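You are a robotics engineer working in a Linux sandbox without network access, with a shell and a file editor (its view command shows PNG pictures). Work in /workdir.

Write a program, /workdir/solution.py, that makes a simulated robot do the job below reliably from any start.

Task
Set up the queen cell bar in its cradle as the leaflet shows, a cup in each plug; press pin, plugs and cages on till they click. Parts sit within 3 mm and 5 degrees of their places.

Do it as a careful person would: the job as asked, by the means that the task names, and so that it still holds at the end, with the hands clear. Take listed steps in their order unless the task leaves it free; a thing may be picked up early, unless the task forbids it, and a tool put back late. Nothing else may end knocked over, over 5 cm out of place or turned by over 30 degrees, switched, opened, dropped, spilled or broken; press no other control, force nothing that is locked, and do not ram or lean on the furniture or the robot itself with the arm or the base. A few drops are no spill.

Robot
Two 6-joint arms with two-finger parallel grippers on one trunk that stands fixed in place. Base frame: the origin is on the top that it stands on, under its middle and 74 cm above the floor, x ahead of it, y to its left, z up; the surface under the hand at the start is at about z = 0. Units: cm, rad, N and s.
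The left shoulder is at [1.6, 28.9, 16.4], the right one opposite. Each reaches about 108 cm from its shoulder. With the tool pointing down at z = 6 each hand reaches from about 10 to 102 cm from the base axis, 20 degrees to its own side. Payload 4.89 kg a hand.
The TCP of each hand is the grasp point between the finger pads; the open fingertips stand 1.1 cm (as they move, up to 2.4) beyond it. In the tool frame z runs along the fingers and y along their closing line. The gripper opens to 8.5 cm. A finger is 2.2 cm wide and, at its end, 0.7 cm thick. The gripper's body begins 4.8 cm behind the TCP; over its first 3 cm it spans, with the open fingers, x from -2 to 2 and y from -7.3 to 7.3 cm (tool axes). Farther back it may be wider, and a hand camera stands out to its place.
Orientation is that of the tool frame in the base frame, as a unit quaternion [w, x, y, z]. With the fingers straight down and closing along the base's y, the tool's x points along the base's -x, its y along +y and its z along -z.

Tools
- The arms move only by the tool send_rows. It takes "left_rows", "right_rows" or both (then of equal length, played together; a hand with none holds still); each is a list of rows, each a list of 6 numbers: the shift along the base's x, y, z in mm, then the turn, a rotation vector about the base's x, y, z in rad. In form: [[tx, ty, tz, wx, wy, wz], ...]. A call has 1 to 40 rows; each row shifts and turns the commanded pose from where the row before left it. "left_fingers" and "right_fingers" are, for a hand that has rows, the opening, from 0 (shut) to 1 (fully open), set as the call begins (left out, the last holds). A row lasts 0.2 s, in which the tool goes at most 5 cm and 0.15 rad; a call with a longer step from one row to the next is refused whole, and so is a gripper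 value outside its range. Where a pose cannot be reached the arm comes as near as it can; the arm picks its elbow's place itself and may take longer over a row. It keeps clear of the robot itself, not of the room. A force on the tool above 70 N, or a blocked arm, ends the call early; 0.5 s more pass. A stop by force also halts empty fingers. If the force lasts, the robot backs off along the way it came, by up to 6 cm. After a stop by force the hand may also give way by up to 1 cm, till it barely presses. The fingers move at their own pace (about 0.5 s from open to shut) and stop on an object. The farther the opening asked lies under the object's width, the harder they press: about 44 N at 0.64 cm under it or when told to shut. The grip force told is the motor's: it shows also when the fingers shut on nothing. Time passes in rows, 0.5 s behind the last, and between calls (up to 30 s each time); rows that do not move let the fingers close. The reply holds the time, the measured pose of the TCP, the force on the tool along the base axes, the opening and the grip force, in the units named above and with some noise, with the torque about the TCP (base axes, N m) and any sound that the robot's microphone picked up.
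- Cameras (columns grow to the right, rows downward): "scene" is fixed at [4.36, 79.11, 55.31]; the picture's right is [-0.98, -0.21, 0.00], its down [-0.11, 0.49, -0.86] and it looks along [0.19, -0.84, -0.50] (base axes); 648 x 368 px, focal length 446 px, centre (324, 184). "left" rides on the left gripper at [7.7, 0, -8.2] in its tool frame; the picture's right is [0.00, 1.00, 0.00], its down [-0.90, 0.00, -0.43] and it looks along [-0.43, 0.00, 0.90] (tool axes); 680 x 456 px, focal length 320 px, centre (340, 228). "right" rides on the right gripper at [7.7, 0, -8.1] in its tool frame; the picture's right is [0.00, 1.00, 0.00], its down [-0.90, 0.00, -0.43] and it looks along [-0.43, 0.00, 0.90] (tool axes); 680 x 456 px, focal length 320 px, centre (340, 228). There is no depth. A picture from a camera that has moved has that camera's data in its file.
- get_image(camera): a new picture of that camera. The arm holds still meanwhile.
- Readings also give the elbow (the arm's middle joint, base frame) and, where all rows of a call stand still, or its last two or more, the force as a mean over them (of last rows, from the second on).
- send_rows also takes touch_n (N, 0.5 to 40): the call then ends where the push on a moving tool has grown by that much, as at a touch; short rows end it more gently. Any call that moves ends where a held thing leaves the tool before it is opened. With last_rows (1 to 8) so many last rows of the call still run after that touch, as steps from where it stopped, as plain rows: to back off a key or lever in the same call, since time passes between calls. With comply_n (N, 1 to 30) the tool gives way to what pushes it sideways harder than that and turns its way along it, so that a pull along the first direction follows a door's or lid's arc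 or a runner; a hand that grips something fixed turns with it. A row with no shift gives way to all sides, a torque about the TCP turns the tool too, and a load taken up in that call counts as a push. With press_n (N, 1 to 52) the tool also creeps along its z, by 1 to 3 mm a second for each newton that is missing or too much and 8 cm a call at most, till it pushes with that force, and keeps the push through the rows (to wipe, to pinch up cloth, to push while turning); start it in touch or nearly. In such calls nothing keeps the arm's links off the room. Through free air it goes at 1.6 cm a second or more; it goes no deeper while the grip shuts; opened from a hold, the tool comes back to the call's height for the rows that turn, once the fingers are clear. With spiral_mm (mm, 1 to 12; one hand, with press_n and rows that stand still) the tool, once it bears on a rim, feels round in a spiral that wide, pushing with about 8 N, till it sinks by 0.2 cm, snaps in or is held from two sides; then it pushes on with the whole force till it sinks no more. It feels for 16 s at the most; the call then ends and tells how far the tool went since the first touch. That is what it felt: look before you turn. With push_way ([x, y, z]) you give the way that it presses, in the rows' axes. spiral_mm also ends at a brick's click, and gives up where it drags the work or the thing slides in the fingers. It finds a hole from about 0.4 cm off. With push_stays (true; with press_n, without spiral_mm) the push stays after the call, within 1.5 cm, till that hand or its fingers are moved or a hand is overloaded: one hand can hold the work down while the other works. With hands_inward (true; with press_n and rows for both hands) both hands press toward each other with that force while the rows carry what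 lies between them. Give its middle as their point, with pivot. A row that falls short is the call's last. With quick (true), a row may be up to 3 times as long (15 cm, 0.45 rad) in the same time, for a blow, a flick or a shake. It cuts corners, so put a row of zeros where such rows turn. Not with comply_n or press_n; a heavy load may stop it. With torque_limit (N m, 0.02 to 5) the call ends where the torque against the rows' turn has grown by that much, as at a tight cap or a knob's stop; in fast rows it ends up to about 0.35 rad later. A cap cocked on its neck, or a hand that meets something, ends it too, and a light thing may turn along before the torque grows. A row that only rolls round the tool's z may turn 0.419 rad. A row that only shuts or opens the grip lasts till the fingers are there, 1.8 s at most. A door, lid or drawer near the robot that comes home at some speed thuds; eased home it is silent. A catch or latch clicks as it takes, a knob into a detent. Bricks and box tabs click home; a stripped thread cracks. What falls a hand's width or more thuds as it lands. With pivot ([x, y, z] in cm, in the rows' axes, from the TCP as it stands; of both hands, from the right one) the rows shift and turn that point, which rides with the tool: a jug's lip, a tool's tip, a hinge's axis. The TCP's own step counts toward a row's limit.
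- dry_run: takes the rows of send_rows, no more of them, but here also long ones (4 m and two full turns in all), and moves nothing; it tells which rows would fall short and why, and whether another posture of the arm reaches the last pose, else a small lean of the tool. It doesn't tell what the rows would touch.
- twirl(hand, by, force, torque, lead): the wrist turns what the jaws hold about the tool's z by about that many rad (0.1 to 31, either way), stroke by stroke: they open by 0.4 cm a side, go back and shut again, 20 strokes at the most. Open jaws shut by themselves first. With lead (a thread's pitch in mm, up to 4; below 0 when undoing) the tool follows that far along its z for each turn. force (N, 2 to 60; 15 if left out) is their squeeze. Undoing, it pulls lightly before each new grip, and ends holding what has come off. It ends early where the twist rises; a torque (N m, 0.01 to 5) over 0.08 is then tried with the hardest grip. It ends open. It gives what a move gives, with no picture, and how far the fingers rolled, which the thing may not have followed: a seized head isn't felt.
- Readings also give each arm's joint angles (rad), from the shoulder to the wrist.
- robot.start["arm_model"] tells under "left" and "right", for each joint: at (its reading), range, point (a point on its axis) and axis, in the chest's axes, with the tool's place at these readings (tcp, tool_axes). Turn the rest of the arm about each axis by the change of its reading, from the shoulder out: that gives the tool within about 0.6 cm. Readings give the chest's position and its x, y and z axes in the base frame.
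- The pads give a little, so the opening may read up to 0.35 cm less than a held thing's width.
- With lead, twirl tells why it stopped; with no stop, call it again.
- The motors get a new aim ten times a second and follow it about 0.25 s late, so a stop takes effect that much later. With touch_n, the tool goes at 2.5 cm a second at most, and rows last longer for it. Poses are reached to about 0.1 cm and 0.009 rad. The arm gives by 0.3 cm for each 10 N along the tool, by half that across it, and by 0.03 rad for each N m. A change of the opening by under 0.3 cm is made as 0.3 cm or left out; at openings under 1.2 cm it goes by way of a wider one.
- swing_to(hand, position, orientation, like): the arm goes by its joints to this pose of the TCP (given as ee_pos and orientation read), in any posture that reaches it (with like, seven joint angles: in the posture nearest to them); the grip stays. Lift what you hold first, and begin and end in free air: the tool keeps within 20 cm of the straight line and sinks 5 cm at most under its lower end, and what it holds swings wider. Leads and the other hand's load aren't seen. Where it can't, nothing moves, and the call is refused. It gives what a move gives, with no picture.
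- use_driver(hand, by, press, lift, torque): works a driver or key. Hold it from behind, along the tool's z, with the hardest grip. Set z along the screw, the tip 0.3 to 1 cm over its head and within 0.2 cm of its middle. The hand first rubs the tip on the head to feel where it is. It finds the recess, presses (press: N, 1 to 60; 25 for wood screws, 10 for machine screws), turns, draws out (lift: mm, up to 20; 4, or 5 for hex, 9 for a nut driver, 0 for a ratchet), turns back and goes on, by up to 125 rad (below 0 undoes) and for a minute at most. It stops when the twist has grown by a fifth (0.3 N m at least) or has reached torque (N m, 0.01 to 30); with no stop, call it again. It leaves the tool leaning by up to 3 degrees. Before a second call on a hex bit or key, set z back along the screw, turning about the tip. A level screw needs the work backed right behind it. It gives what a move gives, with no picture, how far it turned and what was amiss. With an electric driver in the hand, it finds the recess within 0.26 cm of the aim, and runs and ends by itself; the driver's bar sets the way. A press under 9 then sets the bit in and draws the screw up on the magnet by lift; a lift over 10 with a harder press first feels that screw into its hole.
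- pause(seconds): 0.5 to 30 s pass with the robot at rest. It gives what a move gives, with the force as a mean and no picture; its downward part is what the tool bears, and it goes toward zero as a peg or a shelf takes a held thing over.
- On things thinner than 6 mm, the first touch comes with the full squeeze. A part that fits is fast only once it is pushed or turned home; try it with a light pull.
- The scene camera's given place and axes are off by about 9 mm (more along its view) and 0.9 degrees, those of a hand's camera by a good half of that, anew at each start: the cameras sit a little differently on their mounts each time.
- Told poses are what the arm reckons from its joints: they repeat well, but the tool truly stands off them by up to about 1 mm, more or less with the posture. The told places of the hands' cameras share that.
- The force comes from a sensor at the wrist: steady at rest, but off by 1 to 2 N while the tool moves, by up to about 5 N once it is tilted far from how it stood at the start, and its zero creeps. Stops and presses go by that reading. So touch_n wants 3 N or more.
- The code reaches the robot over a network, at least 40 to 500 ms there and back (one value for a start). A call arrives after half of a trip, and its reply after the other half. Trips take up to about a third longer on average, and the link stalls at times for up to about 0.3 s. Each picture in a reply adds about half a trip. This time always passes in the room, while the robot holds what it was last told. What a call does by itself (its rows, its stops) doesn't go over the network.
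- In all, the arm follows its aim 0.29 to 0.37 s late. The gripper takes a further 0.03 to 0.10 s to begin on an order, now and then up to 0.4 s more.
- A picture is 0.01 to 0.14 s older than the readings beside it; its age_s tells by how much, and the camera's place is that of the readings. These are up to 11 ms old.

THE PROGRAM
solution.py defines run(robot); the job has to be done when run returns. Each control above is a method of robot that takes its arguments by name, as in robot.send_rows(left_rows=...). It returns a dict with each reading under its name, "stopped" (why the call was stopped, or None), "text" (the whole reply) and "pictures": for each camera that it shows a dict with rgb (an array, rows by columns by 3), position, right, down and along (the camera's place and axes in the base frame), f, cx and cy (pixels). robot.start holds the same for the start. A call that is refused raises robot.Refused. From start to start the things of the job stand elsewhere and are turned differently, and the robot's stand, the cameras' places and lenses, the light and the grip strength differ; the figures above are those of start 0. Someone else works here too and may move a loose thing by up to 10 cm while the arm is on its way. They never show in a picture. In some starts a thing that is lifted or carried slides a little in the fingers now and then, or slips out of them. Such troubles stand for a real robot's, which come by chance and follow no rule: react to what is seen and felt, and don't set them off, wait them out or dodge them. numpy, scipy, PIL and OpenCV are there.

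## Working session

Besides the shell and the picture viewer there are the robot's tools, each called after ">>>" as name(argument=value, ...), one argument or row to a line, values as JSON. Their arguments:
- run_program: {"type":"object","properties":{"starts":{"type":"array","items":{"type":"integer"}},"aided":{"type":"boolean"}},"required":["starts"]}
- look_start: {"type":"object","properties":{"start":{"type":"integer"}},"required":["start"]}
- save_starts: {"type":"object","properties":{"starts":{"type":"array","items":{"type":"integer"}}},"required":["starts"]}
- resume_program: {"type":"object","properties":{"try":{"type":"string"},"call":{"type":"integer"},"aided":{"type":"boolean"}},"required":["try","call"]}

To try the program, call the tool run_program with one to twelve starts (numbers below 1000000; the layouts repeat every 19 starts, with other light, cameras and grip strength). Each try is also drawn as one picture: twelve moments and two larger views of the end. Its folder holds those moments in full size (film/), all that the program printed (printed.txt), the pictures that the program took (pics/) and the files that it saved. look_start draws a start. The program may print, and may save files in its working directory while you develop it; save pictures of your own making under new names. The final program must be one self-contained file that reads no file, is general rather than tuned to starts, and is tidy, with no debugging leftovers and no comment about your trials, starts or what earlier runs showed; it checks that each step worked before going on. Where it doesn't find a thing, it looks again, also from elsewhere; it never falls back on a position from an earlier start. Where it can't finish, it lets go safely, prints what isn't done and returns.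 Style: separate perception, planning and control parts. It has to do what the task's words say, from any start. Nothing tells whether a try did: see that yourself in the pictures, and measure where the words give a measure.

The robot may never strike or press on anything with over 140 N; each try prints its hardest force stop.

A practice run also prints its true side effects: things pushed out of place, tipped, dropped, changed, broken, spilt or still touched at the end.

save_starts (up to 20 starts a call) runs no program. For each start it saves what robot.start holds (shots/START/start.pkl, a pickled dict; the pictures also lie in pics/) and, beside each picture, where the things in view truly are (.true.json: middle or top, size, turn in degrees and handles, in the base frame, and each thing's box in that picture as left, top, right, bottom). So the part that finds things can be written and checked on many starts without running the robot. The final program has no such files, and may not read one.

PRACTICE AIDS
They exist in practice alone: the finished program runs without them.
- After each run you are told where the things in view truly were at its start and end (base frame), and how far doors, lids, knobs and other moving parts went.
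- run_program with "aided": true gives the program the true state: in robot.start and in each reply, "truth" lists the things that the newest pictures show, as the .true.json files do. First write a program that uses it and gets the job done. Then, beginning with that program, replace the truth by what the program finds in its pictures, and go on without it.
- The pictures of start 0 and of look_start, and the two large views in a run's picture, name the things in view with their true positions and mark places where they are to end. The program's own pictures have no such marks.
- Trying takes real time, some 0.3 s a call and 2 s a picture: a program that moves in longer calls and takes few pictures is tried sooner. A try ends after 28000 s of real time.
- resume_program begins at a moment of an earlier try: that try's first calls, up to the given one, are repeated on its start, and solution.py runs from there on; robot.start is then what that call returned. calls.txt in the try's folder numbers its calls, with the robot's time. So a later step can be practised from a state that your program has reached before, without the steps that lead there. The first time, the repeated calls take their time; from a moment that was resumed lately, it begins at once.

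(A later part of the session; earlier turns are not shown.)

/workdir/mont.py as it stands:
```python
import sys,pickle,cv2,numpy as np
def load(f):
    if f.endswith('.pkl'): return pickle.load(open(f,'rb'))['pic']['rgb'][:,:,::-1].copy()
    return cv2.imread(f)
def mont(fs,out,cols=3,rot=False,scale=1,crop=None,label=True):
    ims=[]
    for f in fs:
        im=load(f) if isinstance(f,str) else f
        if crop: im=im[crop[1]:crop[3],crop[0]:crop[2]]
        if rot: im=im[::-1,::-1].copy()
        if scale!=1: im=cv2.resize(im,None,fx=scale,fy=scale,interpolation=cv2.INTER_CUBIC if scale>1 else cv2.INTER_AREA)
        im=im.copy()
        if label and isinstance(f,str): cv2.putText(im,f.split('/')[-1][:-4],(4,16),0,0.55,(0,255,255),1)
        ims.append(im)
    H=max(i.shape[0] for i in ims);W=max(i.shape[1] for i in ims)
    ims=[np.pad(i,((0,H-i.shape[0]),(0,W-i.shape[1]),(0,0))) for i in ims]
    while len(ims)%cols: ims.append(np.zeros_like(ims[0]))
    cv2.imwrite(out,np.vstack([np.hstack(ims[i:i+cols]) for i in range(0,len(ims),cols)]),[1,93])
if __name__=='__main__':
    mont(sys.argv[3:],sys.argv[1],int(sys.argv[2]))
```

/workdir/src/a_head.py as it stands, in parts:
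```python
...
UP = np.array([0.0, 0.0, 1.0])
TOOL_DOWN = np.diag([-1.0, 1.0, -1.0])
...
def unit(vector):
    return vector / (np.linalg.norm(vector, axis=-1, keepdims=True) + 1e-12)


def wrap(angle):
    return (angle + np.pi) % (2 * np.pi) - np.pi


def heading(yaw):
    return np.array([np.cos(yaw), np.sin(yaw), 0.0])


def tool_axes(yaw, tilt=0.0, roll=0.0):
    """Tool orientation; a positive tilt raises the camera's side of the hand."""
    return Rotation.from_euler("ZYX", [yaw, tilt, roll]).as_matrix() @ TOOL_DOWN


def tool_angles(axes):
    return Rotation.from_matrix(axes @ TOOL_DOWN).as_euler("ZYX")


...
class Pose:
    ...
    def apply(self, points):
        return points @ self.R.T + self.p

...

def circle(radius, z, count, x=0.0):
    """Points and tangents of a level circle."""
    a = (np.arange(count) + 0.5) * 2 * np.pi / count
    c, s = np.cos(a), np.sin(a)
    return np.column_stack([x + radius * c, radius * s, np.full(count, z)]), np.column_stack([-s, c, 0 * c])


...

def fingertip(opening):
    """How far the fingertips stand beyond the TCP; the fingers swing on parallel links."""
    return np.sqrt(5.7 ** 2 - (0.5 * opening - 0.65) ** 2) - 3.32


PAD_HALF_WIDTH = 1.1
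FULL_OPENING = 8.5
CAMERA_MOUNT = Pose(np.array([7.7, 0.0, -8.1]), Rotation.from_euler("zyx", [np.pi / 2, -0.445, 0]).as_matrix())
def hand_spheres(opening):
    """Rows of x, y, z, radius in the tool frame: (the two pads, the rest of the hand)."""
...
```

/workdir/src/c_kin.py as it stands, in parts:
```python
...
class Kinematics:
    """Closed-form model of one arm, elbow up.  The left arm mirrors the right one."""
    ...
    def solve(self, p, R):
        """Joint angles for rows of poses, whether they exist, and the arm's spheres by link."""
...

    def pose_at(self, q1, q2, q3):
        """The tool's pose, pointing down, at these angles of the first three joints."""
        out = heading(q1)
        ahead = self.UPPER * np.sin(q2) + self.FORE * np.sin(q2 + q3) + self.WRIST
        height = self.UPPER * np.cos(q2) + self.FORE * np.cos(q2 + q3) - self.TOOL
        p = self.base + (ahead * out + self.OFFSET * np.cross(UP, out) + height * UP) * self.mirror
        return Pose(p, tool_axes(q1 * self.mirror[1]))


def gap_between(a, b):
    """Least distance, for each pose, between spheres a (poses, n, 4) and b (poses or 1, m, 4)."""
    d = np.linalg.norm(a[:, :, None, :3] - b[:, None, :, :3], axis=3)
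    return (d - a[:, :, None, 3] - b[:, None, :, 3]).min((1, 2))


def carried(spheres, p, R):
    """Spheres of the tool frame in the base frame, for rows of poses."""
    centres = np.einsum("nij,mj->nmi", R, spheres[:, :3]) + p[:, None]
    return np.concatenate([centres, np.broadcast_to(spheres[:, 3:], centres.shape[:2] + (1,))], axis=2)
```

View /workdir/v/m.jpg

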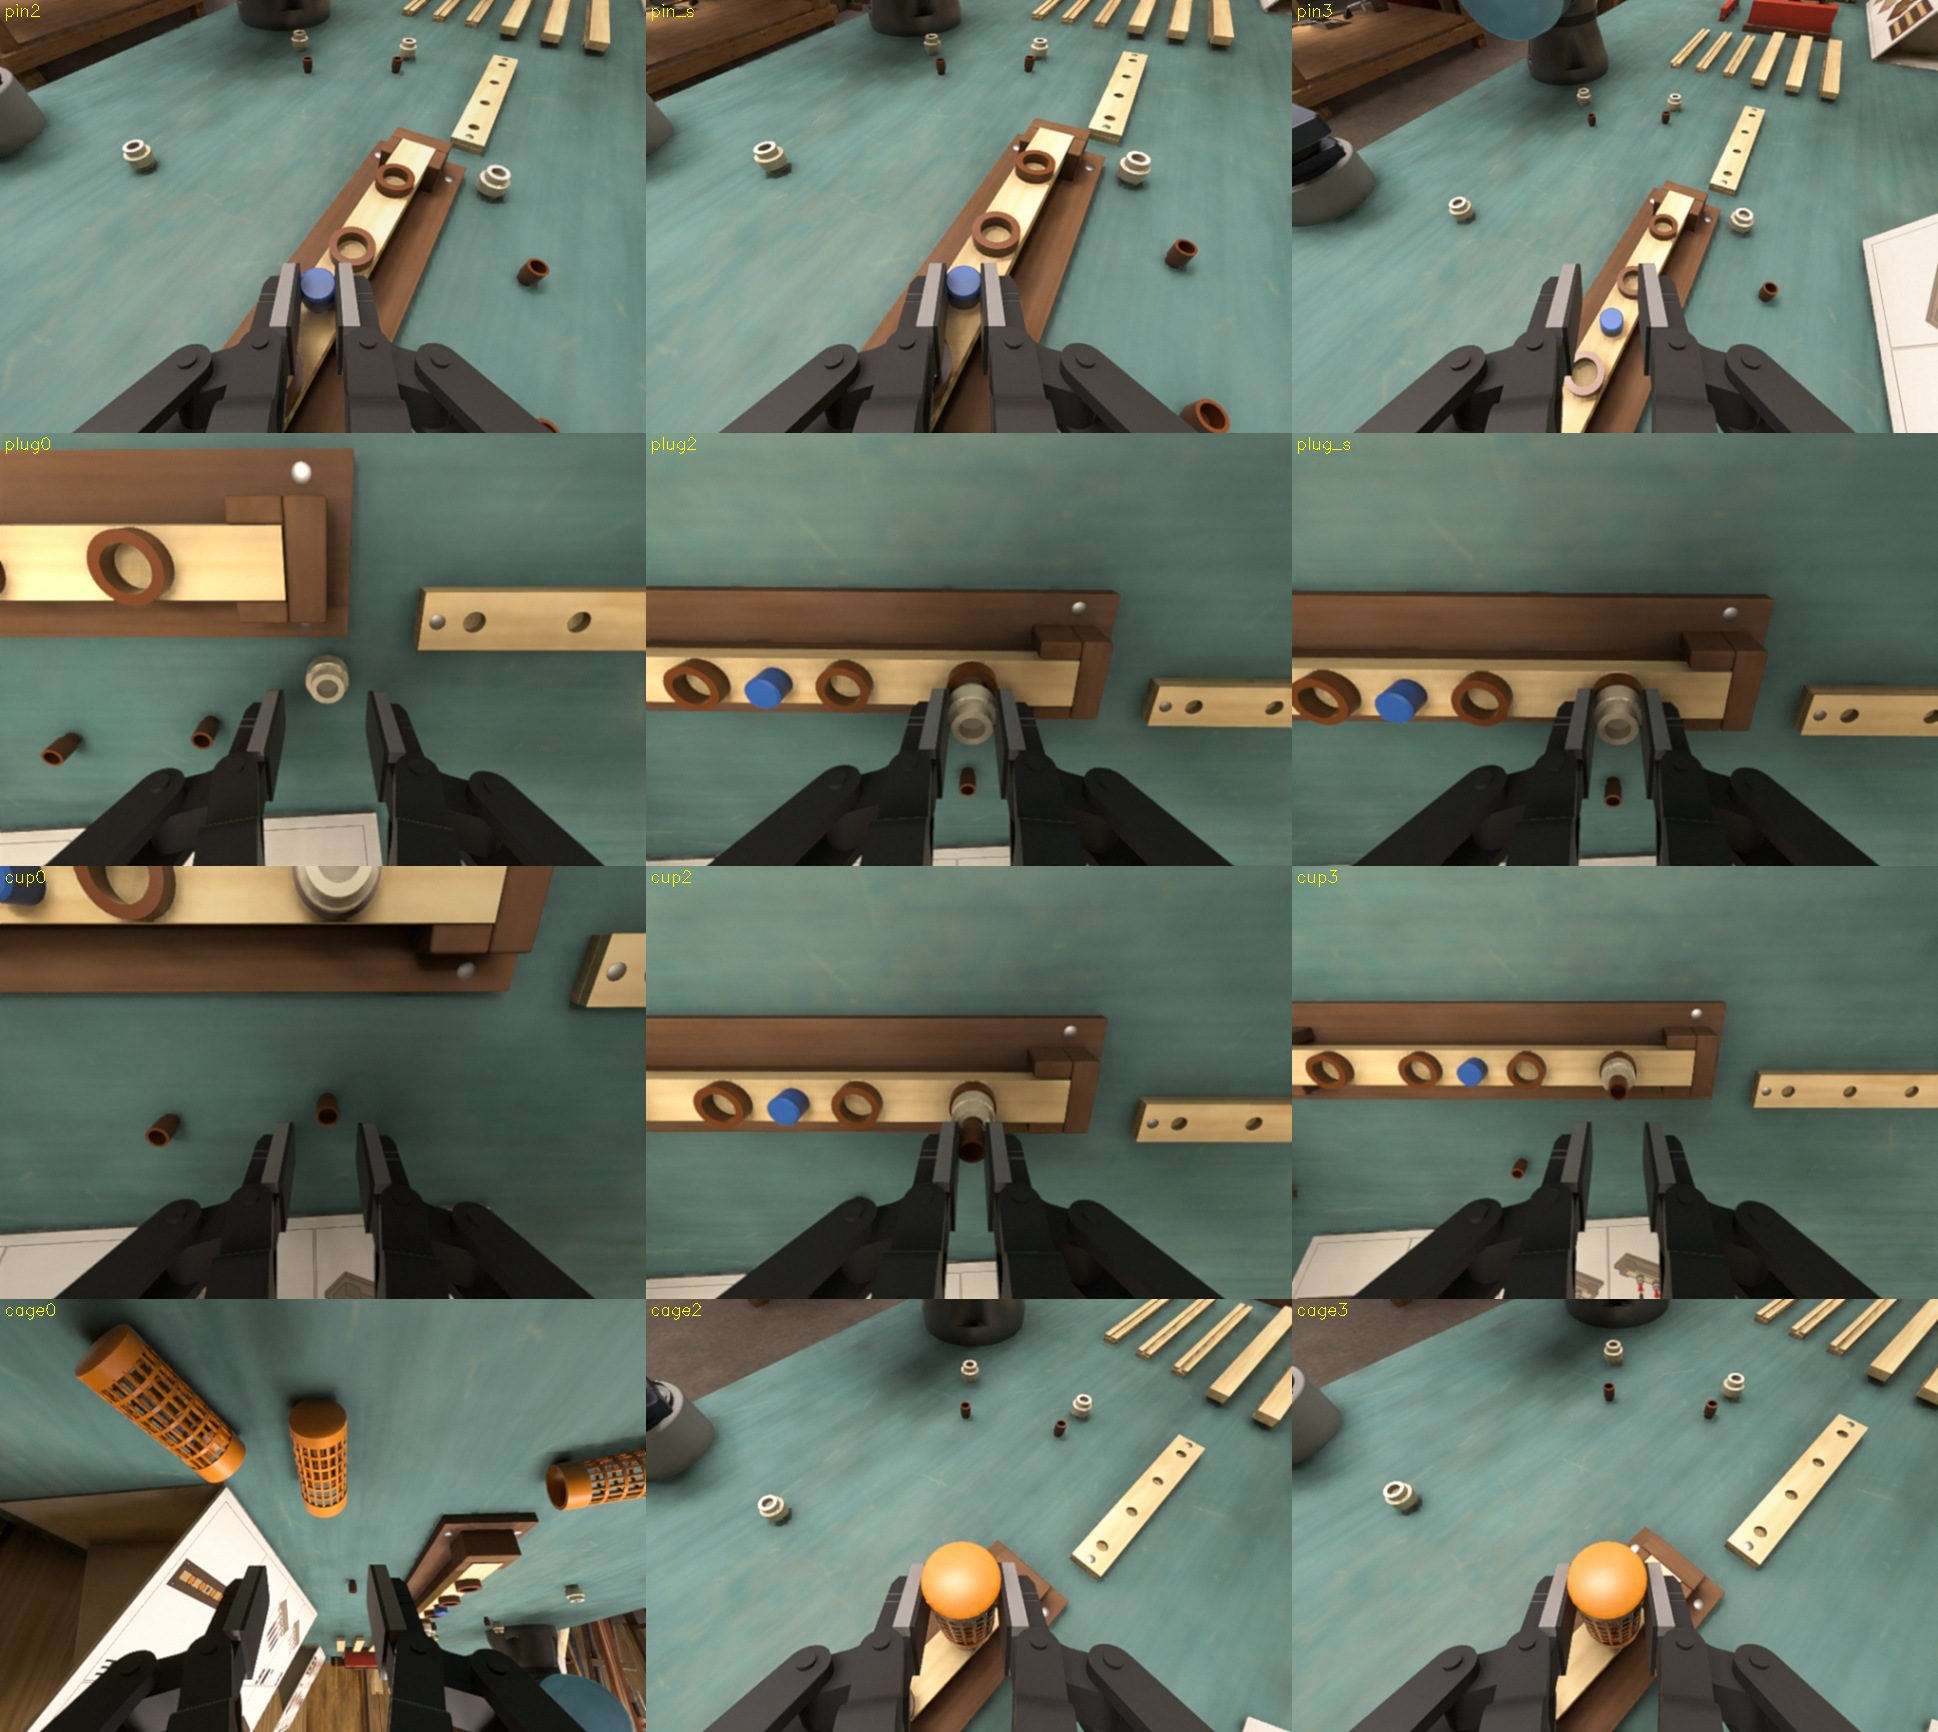

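```bash
cd /workdir; python - <<'E'
import json,glob,collections,pickle
S=collections.defaultdict(set)
for f in glob.glob('shots/*/pics/*.true.json'):
    for t in json.load(open(f))['things']:
        S[t['name']].add((tuple(t['size']),t['tilt'],tuple(t['foot_top_z'])))
for k,v in S.items(): print(k,v)
for s in (0,1,2,3,5,9,14):
    st=pickle.load(open(f'shots/{s}/start.pkl','rb'))
    print(s,[(k,round(p['f'],1),p['rgb'].shape,p['cx'],p['cy']) for k,p in st['pictures'].items() if k!='scene'],st['left_ee_pos'],st['right_ee_pos'],st['left_opening'])
E
```

```text
cell bar {((29.0, 2.5, 1.8), 0, (0.0, 1.8))}
cell cup {((1.2, 1.2, 1.7), 0, (0.0, 1.7))}
queen cage {((3.0, 3.0, 7.2), 91, (-0.1, 3.0)), ((3.0, 3.0, 7.2), 91, (-0.6, 3.6))}
cup plug {((2.1, 2.1, 2.2), 0, (0.0, 2.2))}
leaflet {((42.0, 19.3, 26.5), 0, (0.0, 26.5))}
year pin {((1.6, 1.6, 2.0), 90, (-0.2, 1.7)), ((1.6, 1.6, 2.0), 90, (0.0, 1.6))}
top bar {((24.8, 2.2, 1.8), 0, (0.0, 1.8))}
bottom bar {((21.0, 1.8, 1.0), 0, (0.0, 1.0))}
0 [('right', 320.5, (456, 680, 3), 340.0, 228.0), ('left', 320.5, (456, 680, 3), 340.0, 228.0)] [54.93, 11.46, 29.75] [57.53, -45.63, 27.34] 8.51
1 [('right', 320.5, (456, 680, 3), 340.0, 228.0), ('left', 320.5, (456, 680, 3), 340.0, 228.0)] [56.08, -1.3, 33.03] [28.7, -76.49, 27.62] 8.53
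2 [('right', 320.5, (456, 680, 3), 340.0, 228.0), ('left', 320.5, (456, 680, 3), 340.0, 228.0)] [56.01, 3.44, 26.83] [44.27, -40.16, 30.0] 8.53
3 [('right', 320.5, (456, 680, 3), 340.0, 228.0), ('left', 320.5, (456, 680, 3), 340.0, 228.0)] [55.7, 6.82, 27.44] [58.45, -46.06, 34.05] 8.52
5 [('right', 320.5, (456, 680, 3), 340.0, 228.0), ('left', 320.5, (456, 680, 3), 340.0, 228.0)] [53.04, 18.41, 33.26] [51.3, -22.63, 32.39] 8.52
9 [('right', 320.5, (456, 680, 3), 340.0, 228.0), ('left', 320.5, (456, 680, 3), 340.0, 228.0)] [51.45, 22.38, 29.74] [57.22, -17.96, 30.53] 8.51
14 [('right', 320.5, (456, 680, 3), 340.0, 228.0), ('left', 320.5, (456, 680, 3), 340.0, 228.0)] [62.96, 15.92, 25.04] [65.15, -37.73, 31.34] 8.5
```

```bash
cd /workdir; rm -f src/c_kin.py.bak; cp src/c_kin.py src/d_kin.py; rm src/c_kin.py
python - <<'E'
s=open('src/a_head.py').read()
a=s.index('def circle('); b=s.index('def fingertip(')
new='''def stacked(poses):
    return np.array([pose.p for pose in poses]), np.array([pose.R for pose in poses])


def circle(x, radius, z, count):
    """Points and tangents of a level circle."""
    a = (np.arange(count) + 0.5) * 2 * np.pi / count
    c, s = np.cos(a), np.sin(a)
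    return np.column_stack([x + radius * c, radius * s, np.full(count, z)]), np.column_stack([-s, c, 0 * c])


def segment(a, b, pitch):
    """Points and tangents of a straight edge, without its ends."""
    a, b = np.array(a, float), np.array(b, float)
    count = int(np.linalg.norm(b - a) / pitch) + 1
    t = 0.05 + 0.9 * (np.arange(count)[:, None] + 0.5) / count
    return a + t * (b - a), np.tile(unit(b - a), (count, 1))


def corners(box):
    return np.array(list(itertools.product(*zip(*box))), float)


class Shape:
    """A union of boxes (two corners) and upright cylinders (x, radius, from z, to z)."""

    def __init__(self, name, boxes=(), cylinders=(), mouths=(), pitch=0.25):
        self.name, self.boxes, self.cylinders, self.pitch = name, boxes, cylinders, pitch
        self.solids = [corners(box) for box in boxes]
        self.solids += [np.vstack([circle(x, r, z, 24)[0] for z in ends]) for x, r, *ends in cylinders]
        self.rims = [segment(a, b, pitch) for box in boxes
                     for a, b in itertools.combinations(corners(box), 2) if np.sum(a != b) == 1]
        rings = [(x, r, z) for x, r, *ends in cylinders for z in ends] + list(mouths)
        self.rims += [circle(x, r, z, max(12, int(2 * np.pi * r / pitch))) for x, r, z in rings]
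        self.cloud = self.surface_points()

    def surface_points(self, pitch=0.35):
        def steps(a, b):
            return np.linspace(a, b, int((b - a) / pitch) + 2)

        points = []
        for lo, hi in self.boxes:
            grid = np.stack(np.meshgrid(*map(steps, lo, hi)), axis=-1).reshape(-1, 3)
            points.append(grid[((grid == hi) | (grid == lo)).any(1)])
        for x, r, *ends in self.cylinders:
            rings = [(r, z) for z in steps(*ends)] + [(q, z) for q in steps(0, r)[:-1] for z in ends]
            points += [circle(x, q, z, int(2 * np.pi * q / pitch) + 2)[0] for q, z in rings]
        return np.vstack(points)

    def hides(self, points, eye):
        """Which points, in the shape's frame, the shape hides from the eye."""
        rays = eye - points
        rays[np.abs(rays) < 1e-9] = 1e-9
        hidden = np.zeros(len(points), bool)
        for lo, hi in self.boxes:
            a, b = (np.add(lo, 0.01) - points) / rays, (np.subtract(hi, 0.01) - points) / rays
            hidden |= np.minimum(a, b).max(1).clip(0) < np.maximum(a, b).min(1)
        square = (rays[:, :2] ** 2).sum(1)
        for x, r, bottom, top in self.cylinders:
            offset = points[:, :2] - (x, 0)
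            middle = -(offset * rays[:, :2]).sum(1) / square
            half = np.sqrt((middle ** 2 - ((offset ** 2).sum(1) - (r - 0.01) ** 2) / square).clip(0))
            a, b = (bottom - 0.001 - points[:, 2]) / rays[:, 2], (top - 0.002 - points[:, 2]) / rays[:, 2]
            enter, leave = np.maximum(np.minimum(a, b), middle - half), np.minimum(np.maximum(a, b), middle + half)
            hidden |= enter.clip(0.002) < leave
        return hidden

    def edges(self, eye):
        """Points and tangents of the edges and outlines that the eye can see."""
        lines = list(self.rims)
        for x, r, bottom, top in self.cylinders:
            bearing = np.arctan2(eye[1], eye[0] - x)
            spread = np.arccos(min(1, r / (np.hypot(eye[0] - x, eye[1]) + 1e-9)))
            for side in (bearing - spread, bearing + spread):
                foot = r * heading(side) + (x, 0, 0)
                lines.append(segment(foot + bottom * UP, foot + top * UP, self.pitch))
        points, tangents = (np.vstack(column) for column in zip(*lines))
        seen = ~self.hides(points, eye)
        return points[seen], tangents[seen]


class RoundPart(Shape):
    """A small part, round about z, which runs from its foot to its top.

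    sections: radius, from z, to z.  mouth: radius and z of its opening.
    band: the section that the fingers take.  floor: the lowest z for a
    fingertip while it goes home.  home: its foot's height over the bar's
    underside when seated.  squeeze: how far under its width the fingers are
    set.  press: the force that seats it.
    """

    def __init__(self, name, colour, sections, mouth, band, floor, home, squeeze, press, clicks=True):
        super().__init__(name, cylinders=[(0, *s) for s in sections], mouths=[(0, *mouth)] if mouth else [],
                         pitch=0.18 * max(s[0] for s in sections))
        self.colour, self.mouth, self.floor, self.home = colour, mouth, floor, home
        self.squeeze, self.press, self.clicks = squeeze, press, clicks
        self.radius, self.length = max(s[0] for s in sections), sections[-1][2]
        self.width, self.band = 2 * sections[band][0], sections[band][1:]
        self.middle = UP * self.length / 2
        self.spheres = np.array([(0, 0, z, 1.15 * self.radius) for z in np.linspace(
            0.6 * self.radius, self.length - 0.6 * self.radius, round(self.length / self.radius))])


class Bar(Shape):
    """The cell bar: x along it, z up from its underside."""

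    RINGS = (-9.5, -3.5, 3.5, 9.5)

    def __init__(self):
        super().__init__("bar", boxes=[((-14.5, -1.25, 0), (14.5, 1.25, 1.0))],
                         cylinders=[(x, 1.25, 1.0, 1.8) for x in self.RINGS],
                         mouths=[(x, 0.82, 1.8) for x in self.RINGS] + [(0, 0.3, 1.0)], pitch=0.4)
        self.colour, self.width, self.squeeze, self.press, self.clicks = "cream", 2.5, 0.7, 12, False
        self.middle = 0.9 * UP
        self.spheres = np.array([(x, y, 0.9, 1.0) for x in np.linspace(-13.7, 13.7, 24) for y in (-0.4, 0.4)])


def cradle_boxes():
    boxes = [((-17, -3.8, 0), (17, 3.8, 1.0)), ((-14.56, -1.0, 1.0), (14.56, 1.0, 2.6))]
    for end in (1, -1):
        spans = [((14.56, -2.17), (15.95, 2.17)), ((12.63, 1.31), (14.56, 2.17)), ((12.63, -2.17), (14.56, -1.31))]
        for (x0, y0), (x1, y1) in spans:
            boxes.append(((min(end * x0, end * x1), y0, 1.0), (max(end * x0, end * x1), y1, 3.45)))
    return boxes


CRADLE = Shape("cradle", boxes=cradle_boxes(), pitch=0.6)
RAIL_TOP = 2.6
BAR = Bar()
PIN = RoundPart("pin", "blue", [(0.28, 0, 0.75), (0.8, 0.75, 2.0)], None,
                band=1, floor=0.9, home=0.23, squeeze=0.7, press=25)
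PLUG = RoundPart("plug", "cream", [(0.8, 0, 0.7), (1.05, 0.7, 1.55), (0.8, 1.55, 2.2)], (0.5, 2.2),
                 band=1, floor=0.9, home=1.1, squeeze=0.8, press=25)
CUP = RoundPart("cup", "brown", [(0.47, 0, 0.6), (0.6, 0.6, 1.7)], (0.43, 1.7),
                band=1, floor=0.8, home=2.7, squeeze=0.25, press=6, clicks=False)
CAGE = RoundPart("cage", "orange", [(1.48, 0, 1.3), (1.43, 1.3, 7.2)], (1.3, 0),
                 band=1, floor=3.6, home=1.0, squeeze=0.7, press=25)


@dataclass(eq=False)
class Thing:
    shape: Shape
    pose: Pose

    @property
    def middle(self):
        return self.pose.apply(self.shape.middle)

    @property
    def cloud(self):
        return self.pose.apply(self.shape.cloud)


'''
s=s[:a]+new+s[b:]
s=s.replace("PAD_HALF_WIDTH = 1.1\n","PAD_HALF_WIDTH = 1.1\n")
open('src/a_head.py','w').write(s)
E
cat > src/e_plan.py <<'E'


def coordinates(pose):
    """A tool pose as x, y, z, yaw, tilt, roll; paths are straight lines in these."""
    return np.r_[pose.p, tool_angles(pose.R)]


def poses_along(rows):
    return rows[:, :3], Rotation.from_euler("ZYX", rows[:, 3:]).as_matrix() @ TOOL_DOWN


def divided(a, b, shift, angle):
    """Even steps from a to b, both included, none longer than this shift and angle."""
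    count = max(np.linalg.norm(b[:3] - a[:3]) / shift, np.linalg.norm(b[3:] - a[3:]) / angle)
    return np.linspace(a, b, int(count) + 2)


class Clearance:
    """Tells how much room one arm has among the obstacles and beside the other arm."""

    MAST = np.array([(-0.15 * z, 0, z, 6.0) for z in range(2, 70, 4)])
    FAR = 5.0

    def __init__(self, arm, other_spheres, obstacles):
        self.arm = arm
        self.others = np.vstack([other_spheres, self.MAST])[None]
        self.tree = cKDTree(obstacles, balanced_tree=False)

    def from_things(self, spheres, over_table=0.0):
        reach = spheres[..., 3].max() + self.FAR
        distance = self.tree.query(spheres[..., :3], distance_upper_bound=reach)[0]
        return (np.minimum(distance, spheres[..., 2] + over_table) - spheres[..., 3]).min(1)

    def measure(self, p, R, opening, load=None):
        """For rows of poses: spare room to the things, spare room to the robot, joint angles."""
        q, exists, links = self.arm.solve(p, R)
        room, body = np.full(len(p), -np.inf), np.full(len(p), -np.inf)
        if not exists.any():
            return room, body, q
        p, R, links = p[exists], R[exists], {name: spheres[exists] for name, spheres in links.items()}

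        def joined(*names):
            return np.concatenate([links[name] for name in names], axis=1)

        pads, hand = (carried(spheres, p, R) for spheres in hand_spheres(opening))
        spare = [self.from_things(pads, 0.2) - 0.2, self.from_things(hand) - 0.6,
                 self.from_things(joined("wrist", "fore", "cuff")) - 2.0]
        hand = np.concatenate([hand, pads[:, ::6]], axis=1)
        if load is not None:
            load = carried(load, p, R)
            spare.append(self.from_things(load))
            hand = np.concatenate([hand, load], axis=1)
        moving = np.concatenate([hand, joined("wrist", "fore", "elbow", "upper")], axis=1)
        gaps = [gap_between(hand, joined("column", "shoulder", "upper")) - 2.5,
                gap_between(hand, links["fore"]) - 2.0,
                gap_between(links["wrist"], joined("column", "shoulder")) - 3.0,
                gap_between(moving, self.others) - 2.5]
        room[exists], body[exists] = np.min(spare, axis=0).clip(max=self.FAR), np.min(gaps, axis=0)
        return room, body, q

    def along(self, poses, opening, load=None):
        """Least spare room, to the things and to the robot, over some poses."""
        room, body, _ = self.measure(*stacked(poses), opening, load)
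        return room.min(), body.min()


class Router:
    """Finds a free way between two tool poses as a list of corners."""

    WANTED_ROOM = 1.2

    def __init__(self, clearance, opening, load=None):
        self.clearance, self.opening, self.load = clearance, opening, load

    def routes(self, start, goal):
        """Yields free routes, the plainest first."""
        room, body, q = self.clearance.measure(*stacked([start, goal]), self.opening, self.load)
        if not np.isfinite(body[1]):
            return
        a, b = coordinates(start), coordinates(goal)
        sign = self.clearance.arm.mirror[1]
        expected = a[3] + sign * ((q[1, 0] - q[1, 5]) - (q[0, 0] - q[0, 5]))
        b[3] = expected + wrap(b[3] - expected)
        for route in self.candidates(a, b):
            if self.is_free(route, room, min(0.0, body.min() - 0.05)):
                yield route

    def candidates(self, a, b):
        def raised(corner, z, upright=False):
            return np.r_[corner[:2], max(z, corner[2]), corner[3], corner[4:] * (not upright)]

        yield [a, b]
        top = max(a[2], b[2])
        for z in top + np.array([0, 3, 7, 12, 20]):
            yield [a, raised(a, z), raised(b, z), b]
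        for z in (max(top, 20), 36):
            yield [a, raised(a, z), raised(a, z, True), raised(b, z, True), raised(b, z), b]
        random = np.random.default_rng(0)
        base = self.clearance.arm.base

        def outward(corner):
            via = corner + np.r_[random.normal(0, 5, 3), random.normal(0, 0.3, 2), 0]
            via[:2] += random.uniform(0, 16) * unit(corner[:2] - base[:2])
            via[2] = np.clip(via[2] + random.uniform(0, 20), 12, 50)
            via[4:] *= random.uniform(0, 1)
            return via

        for attempt in range(120):
            vias = [outward(a), outward(b)]
            if attempt % 3 == 0:
                vias = [vias[attempt // 3 % 2]]
            elif attempt % 3 == 1:
                vias.insert(1, outward(np.r_[40, base[1] / 2, 20, (a[3:] + b[3:]) / 2]))
            yield [a, raised(a, a[2] + attempt % 2 * 4), *vias, raised(b, b[2] + attempt % 2 * 4), b]

    def is_free(self, route, end_rooms, least_body):
        rows = np.vstack([divided(a, b, 1.5, 0.08) for a, b in zip(route, route[1:])])
        p, R = poses_along(rows)
        q, exists, _ = self.clearance.arm.solve(p, R)
        if not exists[1:].all() or np.abs(np.diff(q, axis=0)).max() > 0.5:
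            return False
        steps = np.abs(np.diff(rows, axis=0)) @ [1, 1, 1, 10, 10, 10]
        way = np.r_[0, np.cumsum(steps)]
        wanted = np.minimum(end_rooms[0] + 0.1 * way, end_rooms[1] + 0.1 * way[::-1].clip(0)) - 0.1
        wanted = np.minimum(np.minimum(end_rooms[0] + 0.1 * way, end_rooms[1] + 0.1 * (way[-1] - way)) - 0.1,
                            self.WANTED_ROOM)
        for some in (slice(3, None, 6), slice(1, None)):
            room, body, _ = self.clearance.measure(p[some], R[some], self.opening, self.load)
            if (room < wanted[some]).any() or (body < least_body).any():
                return False
        return True
E
python - <<'E'
s=open('/workdir/src/e_plan.py').read()
s=s.replace("        wanted = np.minimum(end_rooms[0] + 0.1 * way, end_rooms[1] + 0.1 * way[::-1].clip(0)) - 0.1\n","")
open('/workdir/src/e_plan.py','w').write(s)
s=open('/workdir/src/d_kin.py').read()
s=s.replace('''    d = np.linalg.norm(a[:, :, None, :3] - b[:, None, :, :3], axis=3)
    return (d - a[:, :, None, 3] - b[:, None, :, 3]).min((1, 2))''','''    u, v = a[..., :3], b[..., :3]
    square = (u ** 2).sum(2)[:, :, None] + (v ** 2).sum(2)[:, None] - 2 * u @ v.transpose(0, 2, 1)
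    return (np.sqrt(square.clip(0)) - a[:, :, None, 3] - b[:, None, :, 3]).min((1, 2))''')
s=s.replace('''    def pose_at(self''','''    def spheres(self, pose, opening):
        """The whole arm with its hand at one pose."""
        p, R = stacked([pose])
        hand = carried(np.vstack(hand_spheres(opening)), p, R)
        return np.concatenate([*self.solve(p, R)[2].values(), hand], axis=1)[0]

    def pose_at(self''')
open('/workdir/src/d_kin.py','w').write(s)
E
cat > src/g_ctrl.py <<'E'


# =============================================================================
# Control
# =============================================================================

class Setback(Exception):
    """A step did not go as planned; the job looks again and tries anew."""


class Arm:
    """One arm with its hand and camera.  Both arms share the latest readings."""

    STILL = [0.0] * 6

    def __init__(self, robot, name, readings):
        self.robot, self.name, self.readings = robot, name, readings
        self.model = Kinematics(robot.start["arm_model"][name], robot.start["chest position"])
        self.rest_pose = self.model.pose_at(1.0, -0.3, 1.1)

    @property
    def pose(self):
        w, x, y, z = self.readings[f"{self.name}_orientation"]
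        return Pose(np.array(self.readings[f"{self.name}_ee_pos"], float), Rotation.from_quat([x, y, z, w]).as_matrix())

    @property
    def opening(self):
        return float(np.clip(self.readings[f"{self.name}_opening"], 0, FULL_OPENING))

    @property
    def spheres(self):
        return self.model.spheres(self.pose, self.opening)

    @property
    def is_resting(self):
        return np.linalg.norm(self.pose.p - self.rest_pose.p) < 2

    def send(self, rows, opening=None, **options):
        options[f"{self.name}_rows"] = np.array(rows, float).tolist()
        if opening is not None:
            options[f"{self.name}_fingers"] = float(np.clip(opening / FULL_OPENING, 0, 1))
        reply = self.robot.send_rows(**options)
        self.readings.update(reply)
        return reply

    @staticmethod
    def rows_through(steps):
        p, R = poses_along(steps)
        turns = Rotation.from_matrix(R[1:] @ R[:-1].transpose(0, 2, 1)).as_rotvec()
        return np.hstack([10 * np.diff(p, axis=0), turns])

    def accepts(self, route):
        """Asks the robot whether it can follow a route that starts where the hand is."""
        for coarseness in (1, 1.5, 2.5, 4, 8):
            legs = [divided(a, b, 6 * coarseness, 0.25 * coarseness)[1:] for a, b in zip(route, route[1:])]
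            rows = self.rows_through(np.vstack([route[0], *legs]))
            if len(rows) <= 40:
                break
        try:
            return "fall short" not in self.robot.dry_run(**{f"{self.name}_rows": rows.tolist()})["text"]
        except self.robot.Refused:
            return False

    def go(self, corner, pace=4.0, **options):
        """Moves straight to a corner of a route and comes to rest; tells whether it got there."""
        here = coordinates(self.pose)
        here[3] = corner[6] + wrap(here[3] - corner[6])
        rows = [*self.rows_through(divided(here, corner[:6], pace, 0.13)), self.STILL]
        for first in range(0, len(rows), 40):
            if self.send(rows[first:first + 40], **options)["stopped"]:
                return False
        return np.linalg.norm(self.pose.p - corner[:3]) < 0.6

    def follow(self, route, pace=4.0):
        for a, b in zip(route, route[1:]):
            if np.abs(b - a).max() > 1e-6 and not self.go(np.r_[b, a[3]], pace):
                raise Setback(f"the {self.name} arm was held up on its way")

    def move(self, pose, pace=2.0, **options):
        """A short straight move."""
        corner = coordinates(pose)
        return self.go(np.r_[corner, corner[3]], pace, **options)

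    def settle_at(self, pose):
        """Corrects what the servos leave over."""
        for _ in range(3):
            self.move(pose)
            now = self.pose
            if np.linalg.norm(now.p - pose.p) < 0.05 and Rotation.from_matrix(now.R @ pose.R.T).magnitude() < 0.008:
                break

    def set_fingers(self, opening):
        self.send([self.STILL] * 3, opening)

    def picture(self):
        return self.robot.get_image(camera=self.name)["pictures"][self.name]
E
cat > build.py <<'E'
import sys,glob
tail=sys.argv[1:] 
src=''.join(open(f).read() for f in sorted(glob.glob('/workdir/src/*.py')))
open('/workdir/core.py','w').write(src)
open('/workdir/solution.py','w').write(src+''.join('\n\n'+open(t).read() for t in tail))
E
cat > exp_survey.py <<'E'
import pickle,time
def cam_pose(x,y,z,yaw,tilt):
    R=tool_axes(yaw,tilt); return Pose(np.array([x,y,z])-R@CAMERA_MOUNT.p,R)
def run(robot):
    rd=dict(robot.start); A={h:Arm(robot,h,rd) for h in('left','right')}
    g=np.stack(np.meshgrid(np.arange(8,80,2.),np.arange(-70,70,2.)),-1).reshape(-1,2)
    obs=np.c_[g,np.where(g[:,0]>50,26.5,8)]
    def travel(a,goal):
        o=A['left' if a.name=='right' else 'right']; t=time.process_time()
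        for i,r in enumerate(Router(Clearance(a.model,o.spheres,obs),a.opening).routes(a.pose,goal)):
            ok=a.accepts(r); print(a.name,goal.p.round(),len(r),ok,round(time.process_time()-t,2))
            if ok: a.follow(r); return True
            if i>4: break
        print('NO ROUTE',a.name,goal.p); return False
    shots=[]
    def shot(a,tag): shots.append(dict(tag=tag,hand=a.name,pic=a.picture(),read={k:v for k,v in rd.items() if k not in('pictures','truth')}))
    for a in A.values(): a.move(Pose(np.r_[a.pose.p[:2],36],a.pose.R),4)
    travel(A['right'],A['right'].rest_pose)
    for h,ys in (('left',(32,4)),('right',(-15,-42))):
        a=A[h]
        for y in ys:
            for x,t in ((33,.445),(38,0)):
                if travel(a,cam_pose(x,y,41,0,t)): shot(a,'survey')
        m=a.model.mirror[1]
        for yaw,t,d in ((0,.445,23),(0,0,24),(-1.4,.445,27),(-1.4,0,25),(1.5,.7,25),(2.7,.3,23)):
            R=tool_axes(yaw*m,t); al=R@CAMERA_MOUNT.R[:,2]
            p=np.array([37,-4,2])-al*d+R@CAMERA_MOUNT.R[:,1]*3
            if travel(a,Pose(p-R@CAMERA_MOUNT.p,R)): shot(a,'cal')
        travel(a,a.rest_pose)
    pickle.dump(shots,open('shots.pkl','wb'))
E
python build.py exp_survey.py; python - <<'E'
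import pickle,sys
sys.path.insert(0,'/workdir')
from core import *
print(CAMERA_MOUNT.R, len(BAR.cloud),len(CRADLE.cloud),len(CAGE.cloud),[len(s.edges(np.array([5,3,20.]))[0]) for s in (BAR,CRADLE,PIN,PLUG,CUP,CAGE)])
E
```

```text
[[ 1.66533454e-16 -9.02610665e-01 -4.30457880e-01]
 [ 1.00000000e+00  1.66533454e-16  2.77555756e-17]
 [ 2.77555756e-17 -4.30457880e-01  9.02610665e-01]] 2580 8428 868 [420, 476, 70, 123, 106, 138]
```

>>> run_program(
  starts=[0,1,2],
  aided=true,
)

```text
start 0: the program ran to its end; ended at 103 s after 68 calls; force stops 0; side effects: none; picture: runs/012_start0/film.png
truly, at the start (base frame, cm): cell bar middle [21.9, -23.5, 0.9], turned 77.0 degrees; cell cup middle [48.3, 0.6, 0.9], turned -151.0 degrees; cell cup middle [47.1, 9.3, 0.9], turned 25.0 degrees; cell cup middle [20.2, 26.3, 0.9], turned -109.0 degrees; cell cup middle [29.5, 31.5, 0.9], turned 136.0 degrees; cup plug middle [17.1, 4.7, 1.1], turned 133.0 degrees; queen cage middle [51.1, -25.8, 1.5], turned -92.0 degrees; cup plug middle [29.3, 35.8, 1.1], turned -63.0 degrees; queen cage middle [32.6, -23.8, 1.5], turned -165.0 degrees; cup plug middle [15.9, 31.4, 1.1], turned 176.0 degrees; queen cage middle [58.0, -29.9, 1.5], turned -69.0 degrees; cup plug middle [43.4, 16.0, 1.1], turned -178.0 degrees; queen cage middle [27.4, -46.1, 1.5], turned -34.0 degrees; year pin middle [41.7, -35.8, 0.8], turned -63.0 degrees; leaflet middle [65.7, -0.8, 13.3], turned -85.0 degrees
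truly, at the end (base frame, cm): cell bar middle [21.9, -23.5, 0.9], turned 77.0 degrees; cell cup middle [48.3, 0.6, 0.9], turned -151.0 degrees; cell cup middle [47.1, 9.3, 0.9], turned 25.0 degrees; cell cup middle [20.2, 26.3, 0.9], turned -109.0 degrees; cell cup middle [29.5, 31.5, 0.9], turned 136.0 degrees; cup plug middle [17.1, 4.7, 1.1], turned 133.0 degrees; queen cage middle [51.1, -25.8, 1.5], turned -92.0 degrees; cup plug middle [29.3, 35.8, 1.1], turned -63.0 degrees; queen cage middle [32.6, -23.8, 1.5], turned -165.0 degrees; cup plug middle [15.9, 31.4, 1.1], turned 176.0 degrees; queen cage middle [58.0, -29.9, 1.5], turned -69.0 degrees; cup plug middle [43.4, 16.0, 1.1], turned -178.0 degrees; queen cage middle [27.4, -46.1, 1.5], turned -34.0 degrees; year pin middle [41.7, -35.8, 0.8], turned -63.0 degrees
right [  9. -13.  60.] 2 True 0.02
left [36. 32. 30.] 2 True 0.01
left [46. 32. 33.] 2 True 0.01
left [36.  4. 30.] 2 True 0.01
left [46.  4. 33.] 2 True 0.01
left [43. -4. 14.] 2 True 0.01
left [37. -4. 17.] 2 True 0.01
left [38.  2. 18.] 2 True 0.02
left [37. -4. 18.] 2 True 0.01
left [ 38. -14.  14.] 2 True 0.02
left [33. -6. 15.] 2 True 0.01
left [ 9. 13. 60.] 2 True 0.02
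right [ 36. -15.  30.] 2 True 0.01
right [ 46. -15.  33.] 2 True 0.01
right [ 36. -42.  30.] 2 True 0.01
right [ 46. -42.  33.] 2 True 0.01
right [43. -4. 14.] 2 True 0.02
right [37. -4. 17.] 2 True 0.01
right [ 38. -10.  18.] 2 True 0.01
right [37. -4. 18.] 2 True 0.01
right [38.  6. 14.] 2 True 0.02
right [33. -2. 15.] 2 True 0.01
right [  9. -13.  60.] 2 True 0.01

start 1: the program ran to its end; ended at 86 s after 73 calls; force stops 0; side effects: none; picture: runs/012_start1/film.png
truly, at the start (base frame, cm): cell bar middle [12.4, -19.2, 0.9], turned -163.0 degrees; cell cup middle [23.7, -0.8, 0.9], turned -51.0 degrees; cell cup middle [35.3, 13.5, 0.9], turned -173.0 degrees; cell cup middle [30.1, -22.3, 0.9], turned 59.0 degrees; cell cup middle [34.5, 21.2, 0.9], turned 53.0 degrees; cup plug middle [47.2, 19.4, 1.1], turned -22.0 degrees; queen cage middle [46.9, -44.6, 1.5], turned 159.0 degrees; cup plug middle [31.7, -13.8, 1.1], turned 36.0 degrees; queen cage middle [19.0, -30.2, 1.5], turned 70.0 degrees; cup plug middle [47.3, -2.1, 1.1], turned -142.0 degrees; queen cage middle [48.9, -57.2, 1.5], turned -11.0 degrees; cup plug middle [46.8, -28.5, 1.1], turned -84.0 degrees; queen cage middle [33.6, -38.4, 1.5], turned -19.0 degrees; year pin middle [20.4, -44.1, 0.8], turned -69.0 degrees; leaflet middle [66.0, -15.2, 13.3], turned -86.0 degrees
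truly, at the end (base frame, cm): cell bar middle [12.4, -19.2, 0.9], turned -163.0 degrees; cell cup middle [23.7, -0.8, 0.9], turned -51.0 degrees; cell cup middle [35.3, 13.5, 0.9], turned -173.0 degrees; cell cup middle [30.1, -22.3, 0.9], turned 59.0 degrees; cell cup middle [34.5, 21.2, 0.9], turned 53.0 degrees; cup plug middle [47.2, 19.4, 1.1], turned -22.0 degrees; queen cage middle [46.9, -44.6, 1.5], turned 159.0 degrees; cup plug middle [31.7, -13.8, 1.1], turned 36.0 degrees; queen cage middle [19.0, -30.2, 1.5], turned 70.0 degrees; cup plug middle [47.3, -2.1, 1.1], turned -142.0 degrees; queen cage middle [48.9, -57.2, 1.5], turned -11.0 degrees; cup plug middle [46.8, -28.5, 1.1], turned -84.0 degrees; queen cage middle [33.6, -38.4, 1.5], turned -19.0 degrees; year pin middle [20.4, -44.1, 0.8], turned -69.0 degrees
right [  9. -13.  60.] 7 True 0.07
left [36. 32. 30.] 2 True 0.01
left [46. 32. 33.] 2 True 0.01
left [36.  4. 30.] 2 True 0.01
left [46.  4. 33.] 2 True 0.01
left [43. -4. 14.] 2 True 0.01
left [37. -4. 17.] 2 True 0.01
left [38.  2. 18.] 2 True 0.01
left [37. -4. 18.] 2 True 0.01
left [ 38. -14.  14.] 2 True 0.01
left [33. -6. 15.] 2 True 0.01
left [ 9. 13. 60.] 2 True 0.01
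right [ 36. -15.  30.] 2 True 0.01
right [ 46. -15.  33.] 2 True 0.01
right [ 36. -42.  30.] 2 True 0.01
right [ 46. -42.  33.] 2 True 0.01
right [43. -4. 14.] 2 True 0.01
right [37. -4. 17.] 2 True 0.01
right [ 38. -10.  18.] 2 True 0.01
right [37. -4. 18.] 2 True 0.01
right [38.  6. 14.] 2 True 0.01
right [33. -2. 15.] 2 True 0.01
right [  9. -13.  60.] 2 True 0.01

start 2: the program ran to its end; ended at 83 s after 68 calls; force stops 0; side effects: none; picture: runs/012_start2/film.png
truly, at the start (base frame, cm): cell bar middle [29.5, -9.6, 0.9], turned -96.0 degrees; cell cup middle [50.7, 26.0, 0.9], turned 65.0 degrees; cup plug middle [26.0, 16.7, 1.1], turned 78.0 degrees; queen cage middle [23.8, -30.8, 1.5], turned 42.0 degrees; cup plug middle [25.6, 21.7, 1.1], turned -88.0 degrees; queen cage middle [18.8, -12.6, 1.5], turned 46.0 degrees; cup plug middle [20.6, -2.3, 1.1], turned 69.0 degrees; queen cage middle [22.8, -45.7, 1.5], turned -70.0 degrees; cup plug middle [45.3, 29.2, 1.1], turned -167.0 degrees; queen cage middle [43.0, -4.2, 1.5], turned 94.0 degrees; year pin middle [37.3, -39.1, 0.8], turned -56.0 degrees; leaflet middle [65.4, -2.3, 13.3], turned -91.0 degrees
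truly, at the end (base frame, cm): cell bar middle [29.5, -9.6, 0.9], turned -96.0 degrees; cell cup middle [14.5, 18.3, 0.9], turned -156.0 degrees; cell cup middle [14.4, -0.8, 0.9], turned -142.0 degrees; cup plug middle [26.0, 16.7, 1.1], turned 78.0 degrees; queen cage middle [23.8, -30.8, 1.5], turned 42.0 degrees; cup plug middle [25.6, 21.7, 1.1], turned -88.0 degrees; queen cage middle [18.8, -12.6, 1.5], turned 46.0 degrees; cup plug middle [20.6, -2.3, 1.1], turned 69.0 degrees; queen cage middle [22.8, -45.7, 1.5], turned -70.0 degrees; cup plug middle [45.3, 29.2, 1.1], turned -167.0 degrees; queen cage middle [43.0, -4.2, 1.5], turned 94.0 degrees; year pin middle [37.3, -39.1, 0.8], turned -56.0 degrees
right [  9. -13.  60.] 2 True 0.02
left [36. 32. 30.] 2 True 0.01
left [46. 32. 33.] 2 True 0.01
left [36.  4. 30.] 2 True 0.01
left [46.  4. 33.] 2 True 0.01
left [43. -4. 14.] 2 True 0.01
left [37. -4. 17.] 2 True 0.01
left [38.  2. 18.] 2 True 0.01
left [37. -4. 18.] 2 True 0.01
left [ 38. -14.  14.] 2 True 0.02
left [33. -6. 15.] 2 True 0.01
left [ 9. 13. 60.] 2 True 0.02
right [ 36. -15.  30.] 2 True 0.01
right [ 46. -15.  33.] 2 True 0.01
right [ 36. -42.  30.] 2 True 0.01
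right [ 46. -42.  33.] 2 True 0.01
right [43. -4. 14.] 2 True 0.02
right [37. -4. 17.] 2 True 0.01
right [ 38. -10.  18.] 2 True 0.01
right [37. -4. 18.] 2 True 0.01
right [38.  6. 14.] 2 True 0.02
right [33. -2. 15.] 2 True 0.01
right [  9. -13.  60.] 2 True 0.01
```

```bash
cd /workdir; python - <<'E'
s=open('exp_survey.py').read()
s=s.replace("; print(a.name,goal.p.round(),len(r),ok,round(time.process_time()-t,2))","\n            if not ok: print('refused',a.name,goal.p.round())")
s=s.replace("def shot(a,tag): shots.append(dict(tag=tag,hand=a.name,pic=a.picture(),","def shot(a,tag): r=robot.get_image(camera=a.name); shots.append(dict(tag=tag,hand=a.name,pic=r['pictures'][a.name],truth=r.get('truth'),")
open('exp_survey.py','w').write(s)
E
python build.py exp_survey.py; ls runs/012_start2/pics | head; python -c "
import pickle
from mont import *
S=pickle.load(open('runs/012_start1/shots.pkl','rb'))
mont([s['pic']['rgb'][:,:,::-1] for s in S[:10]+S[10:16]],'v/m.jpg',4,scale=0.72)"
```

```text
000_left.json
000_left.png
000_right.json
000_right.png
000_scene.json
000_scene.png
008_left.json
008_left.png
012_left.json
012_left.png
```

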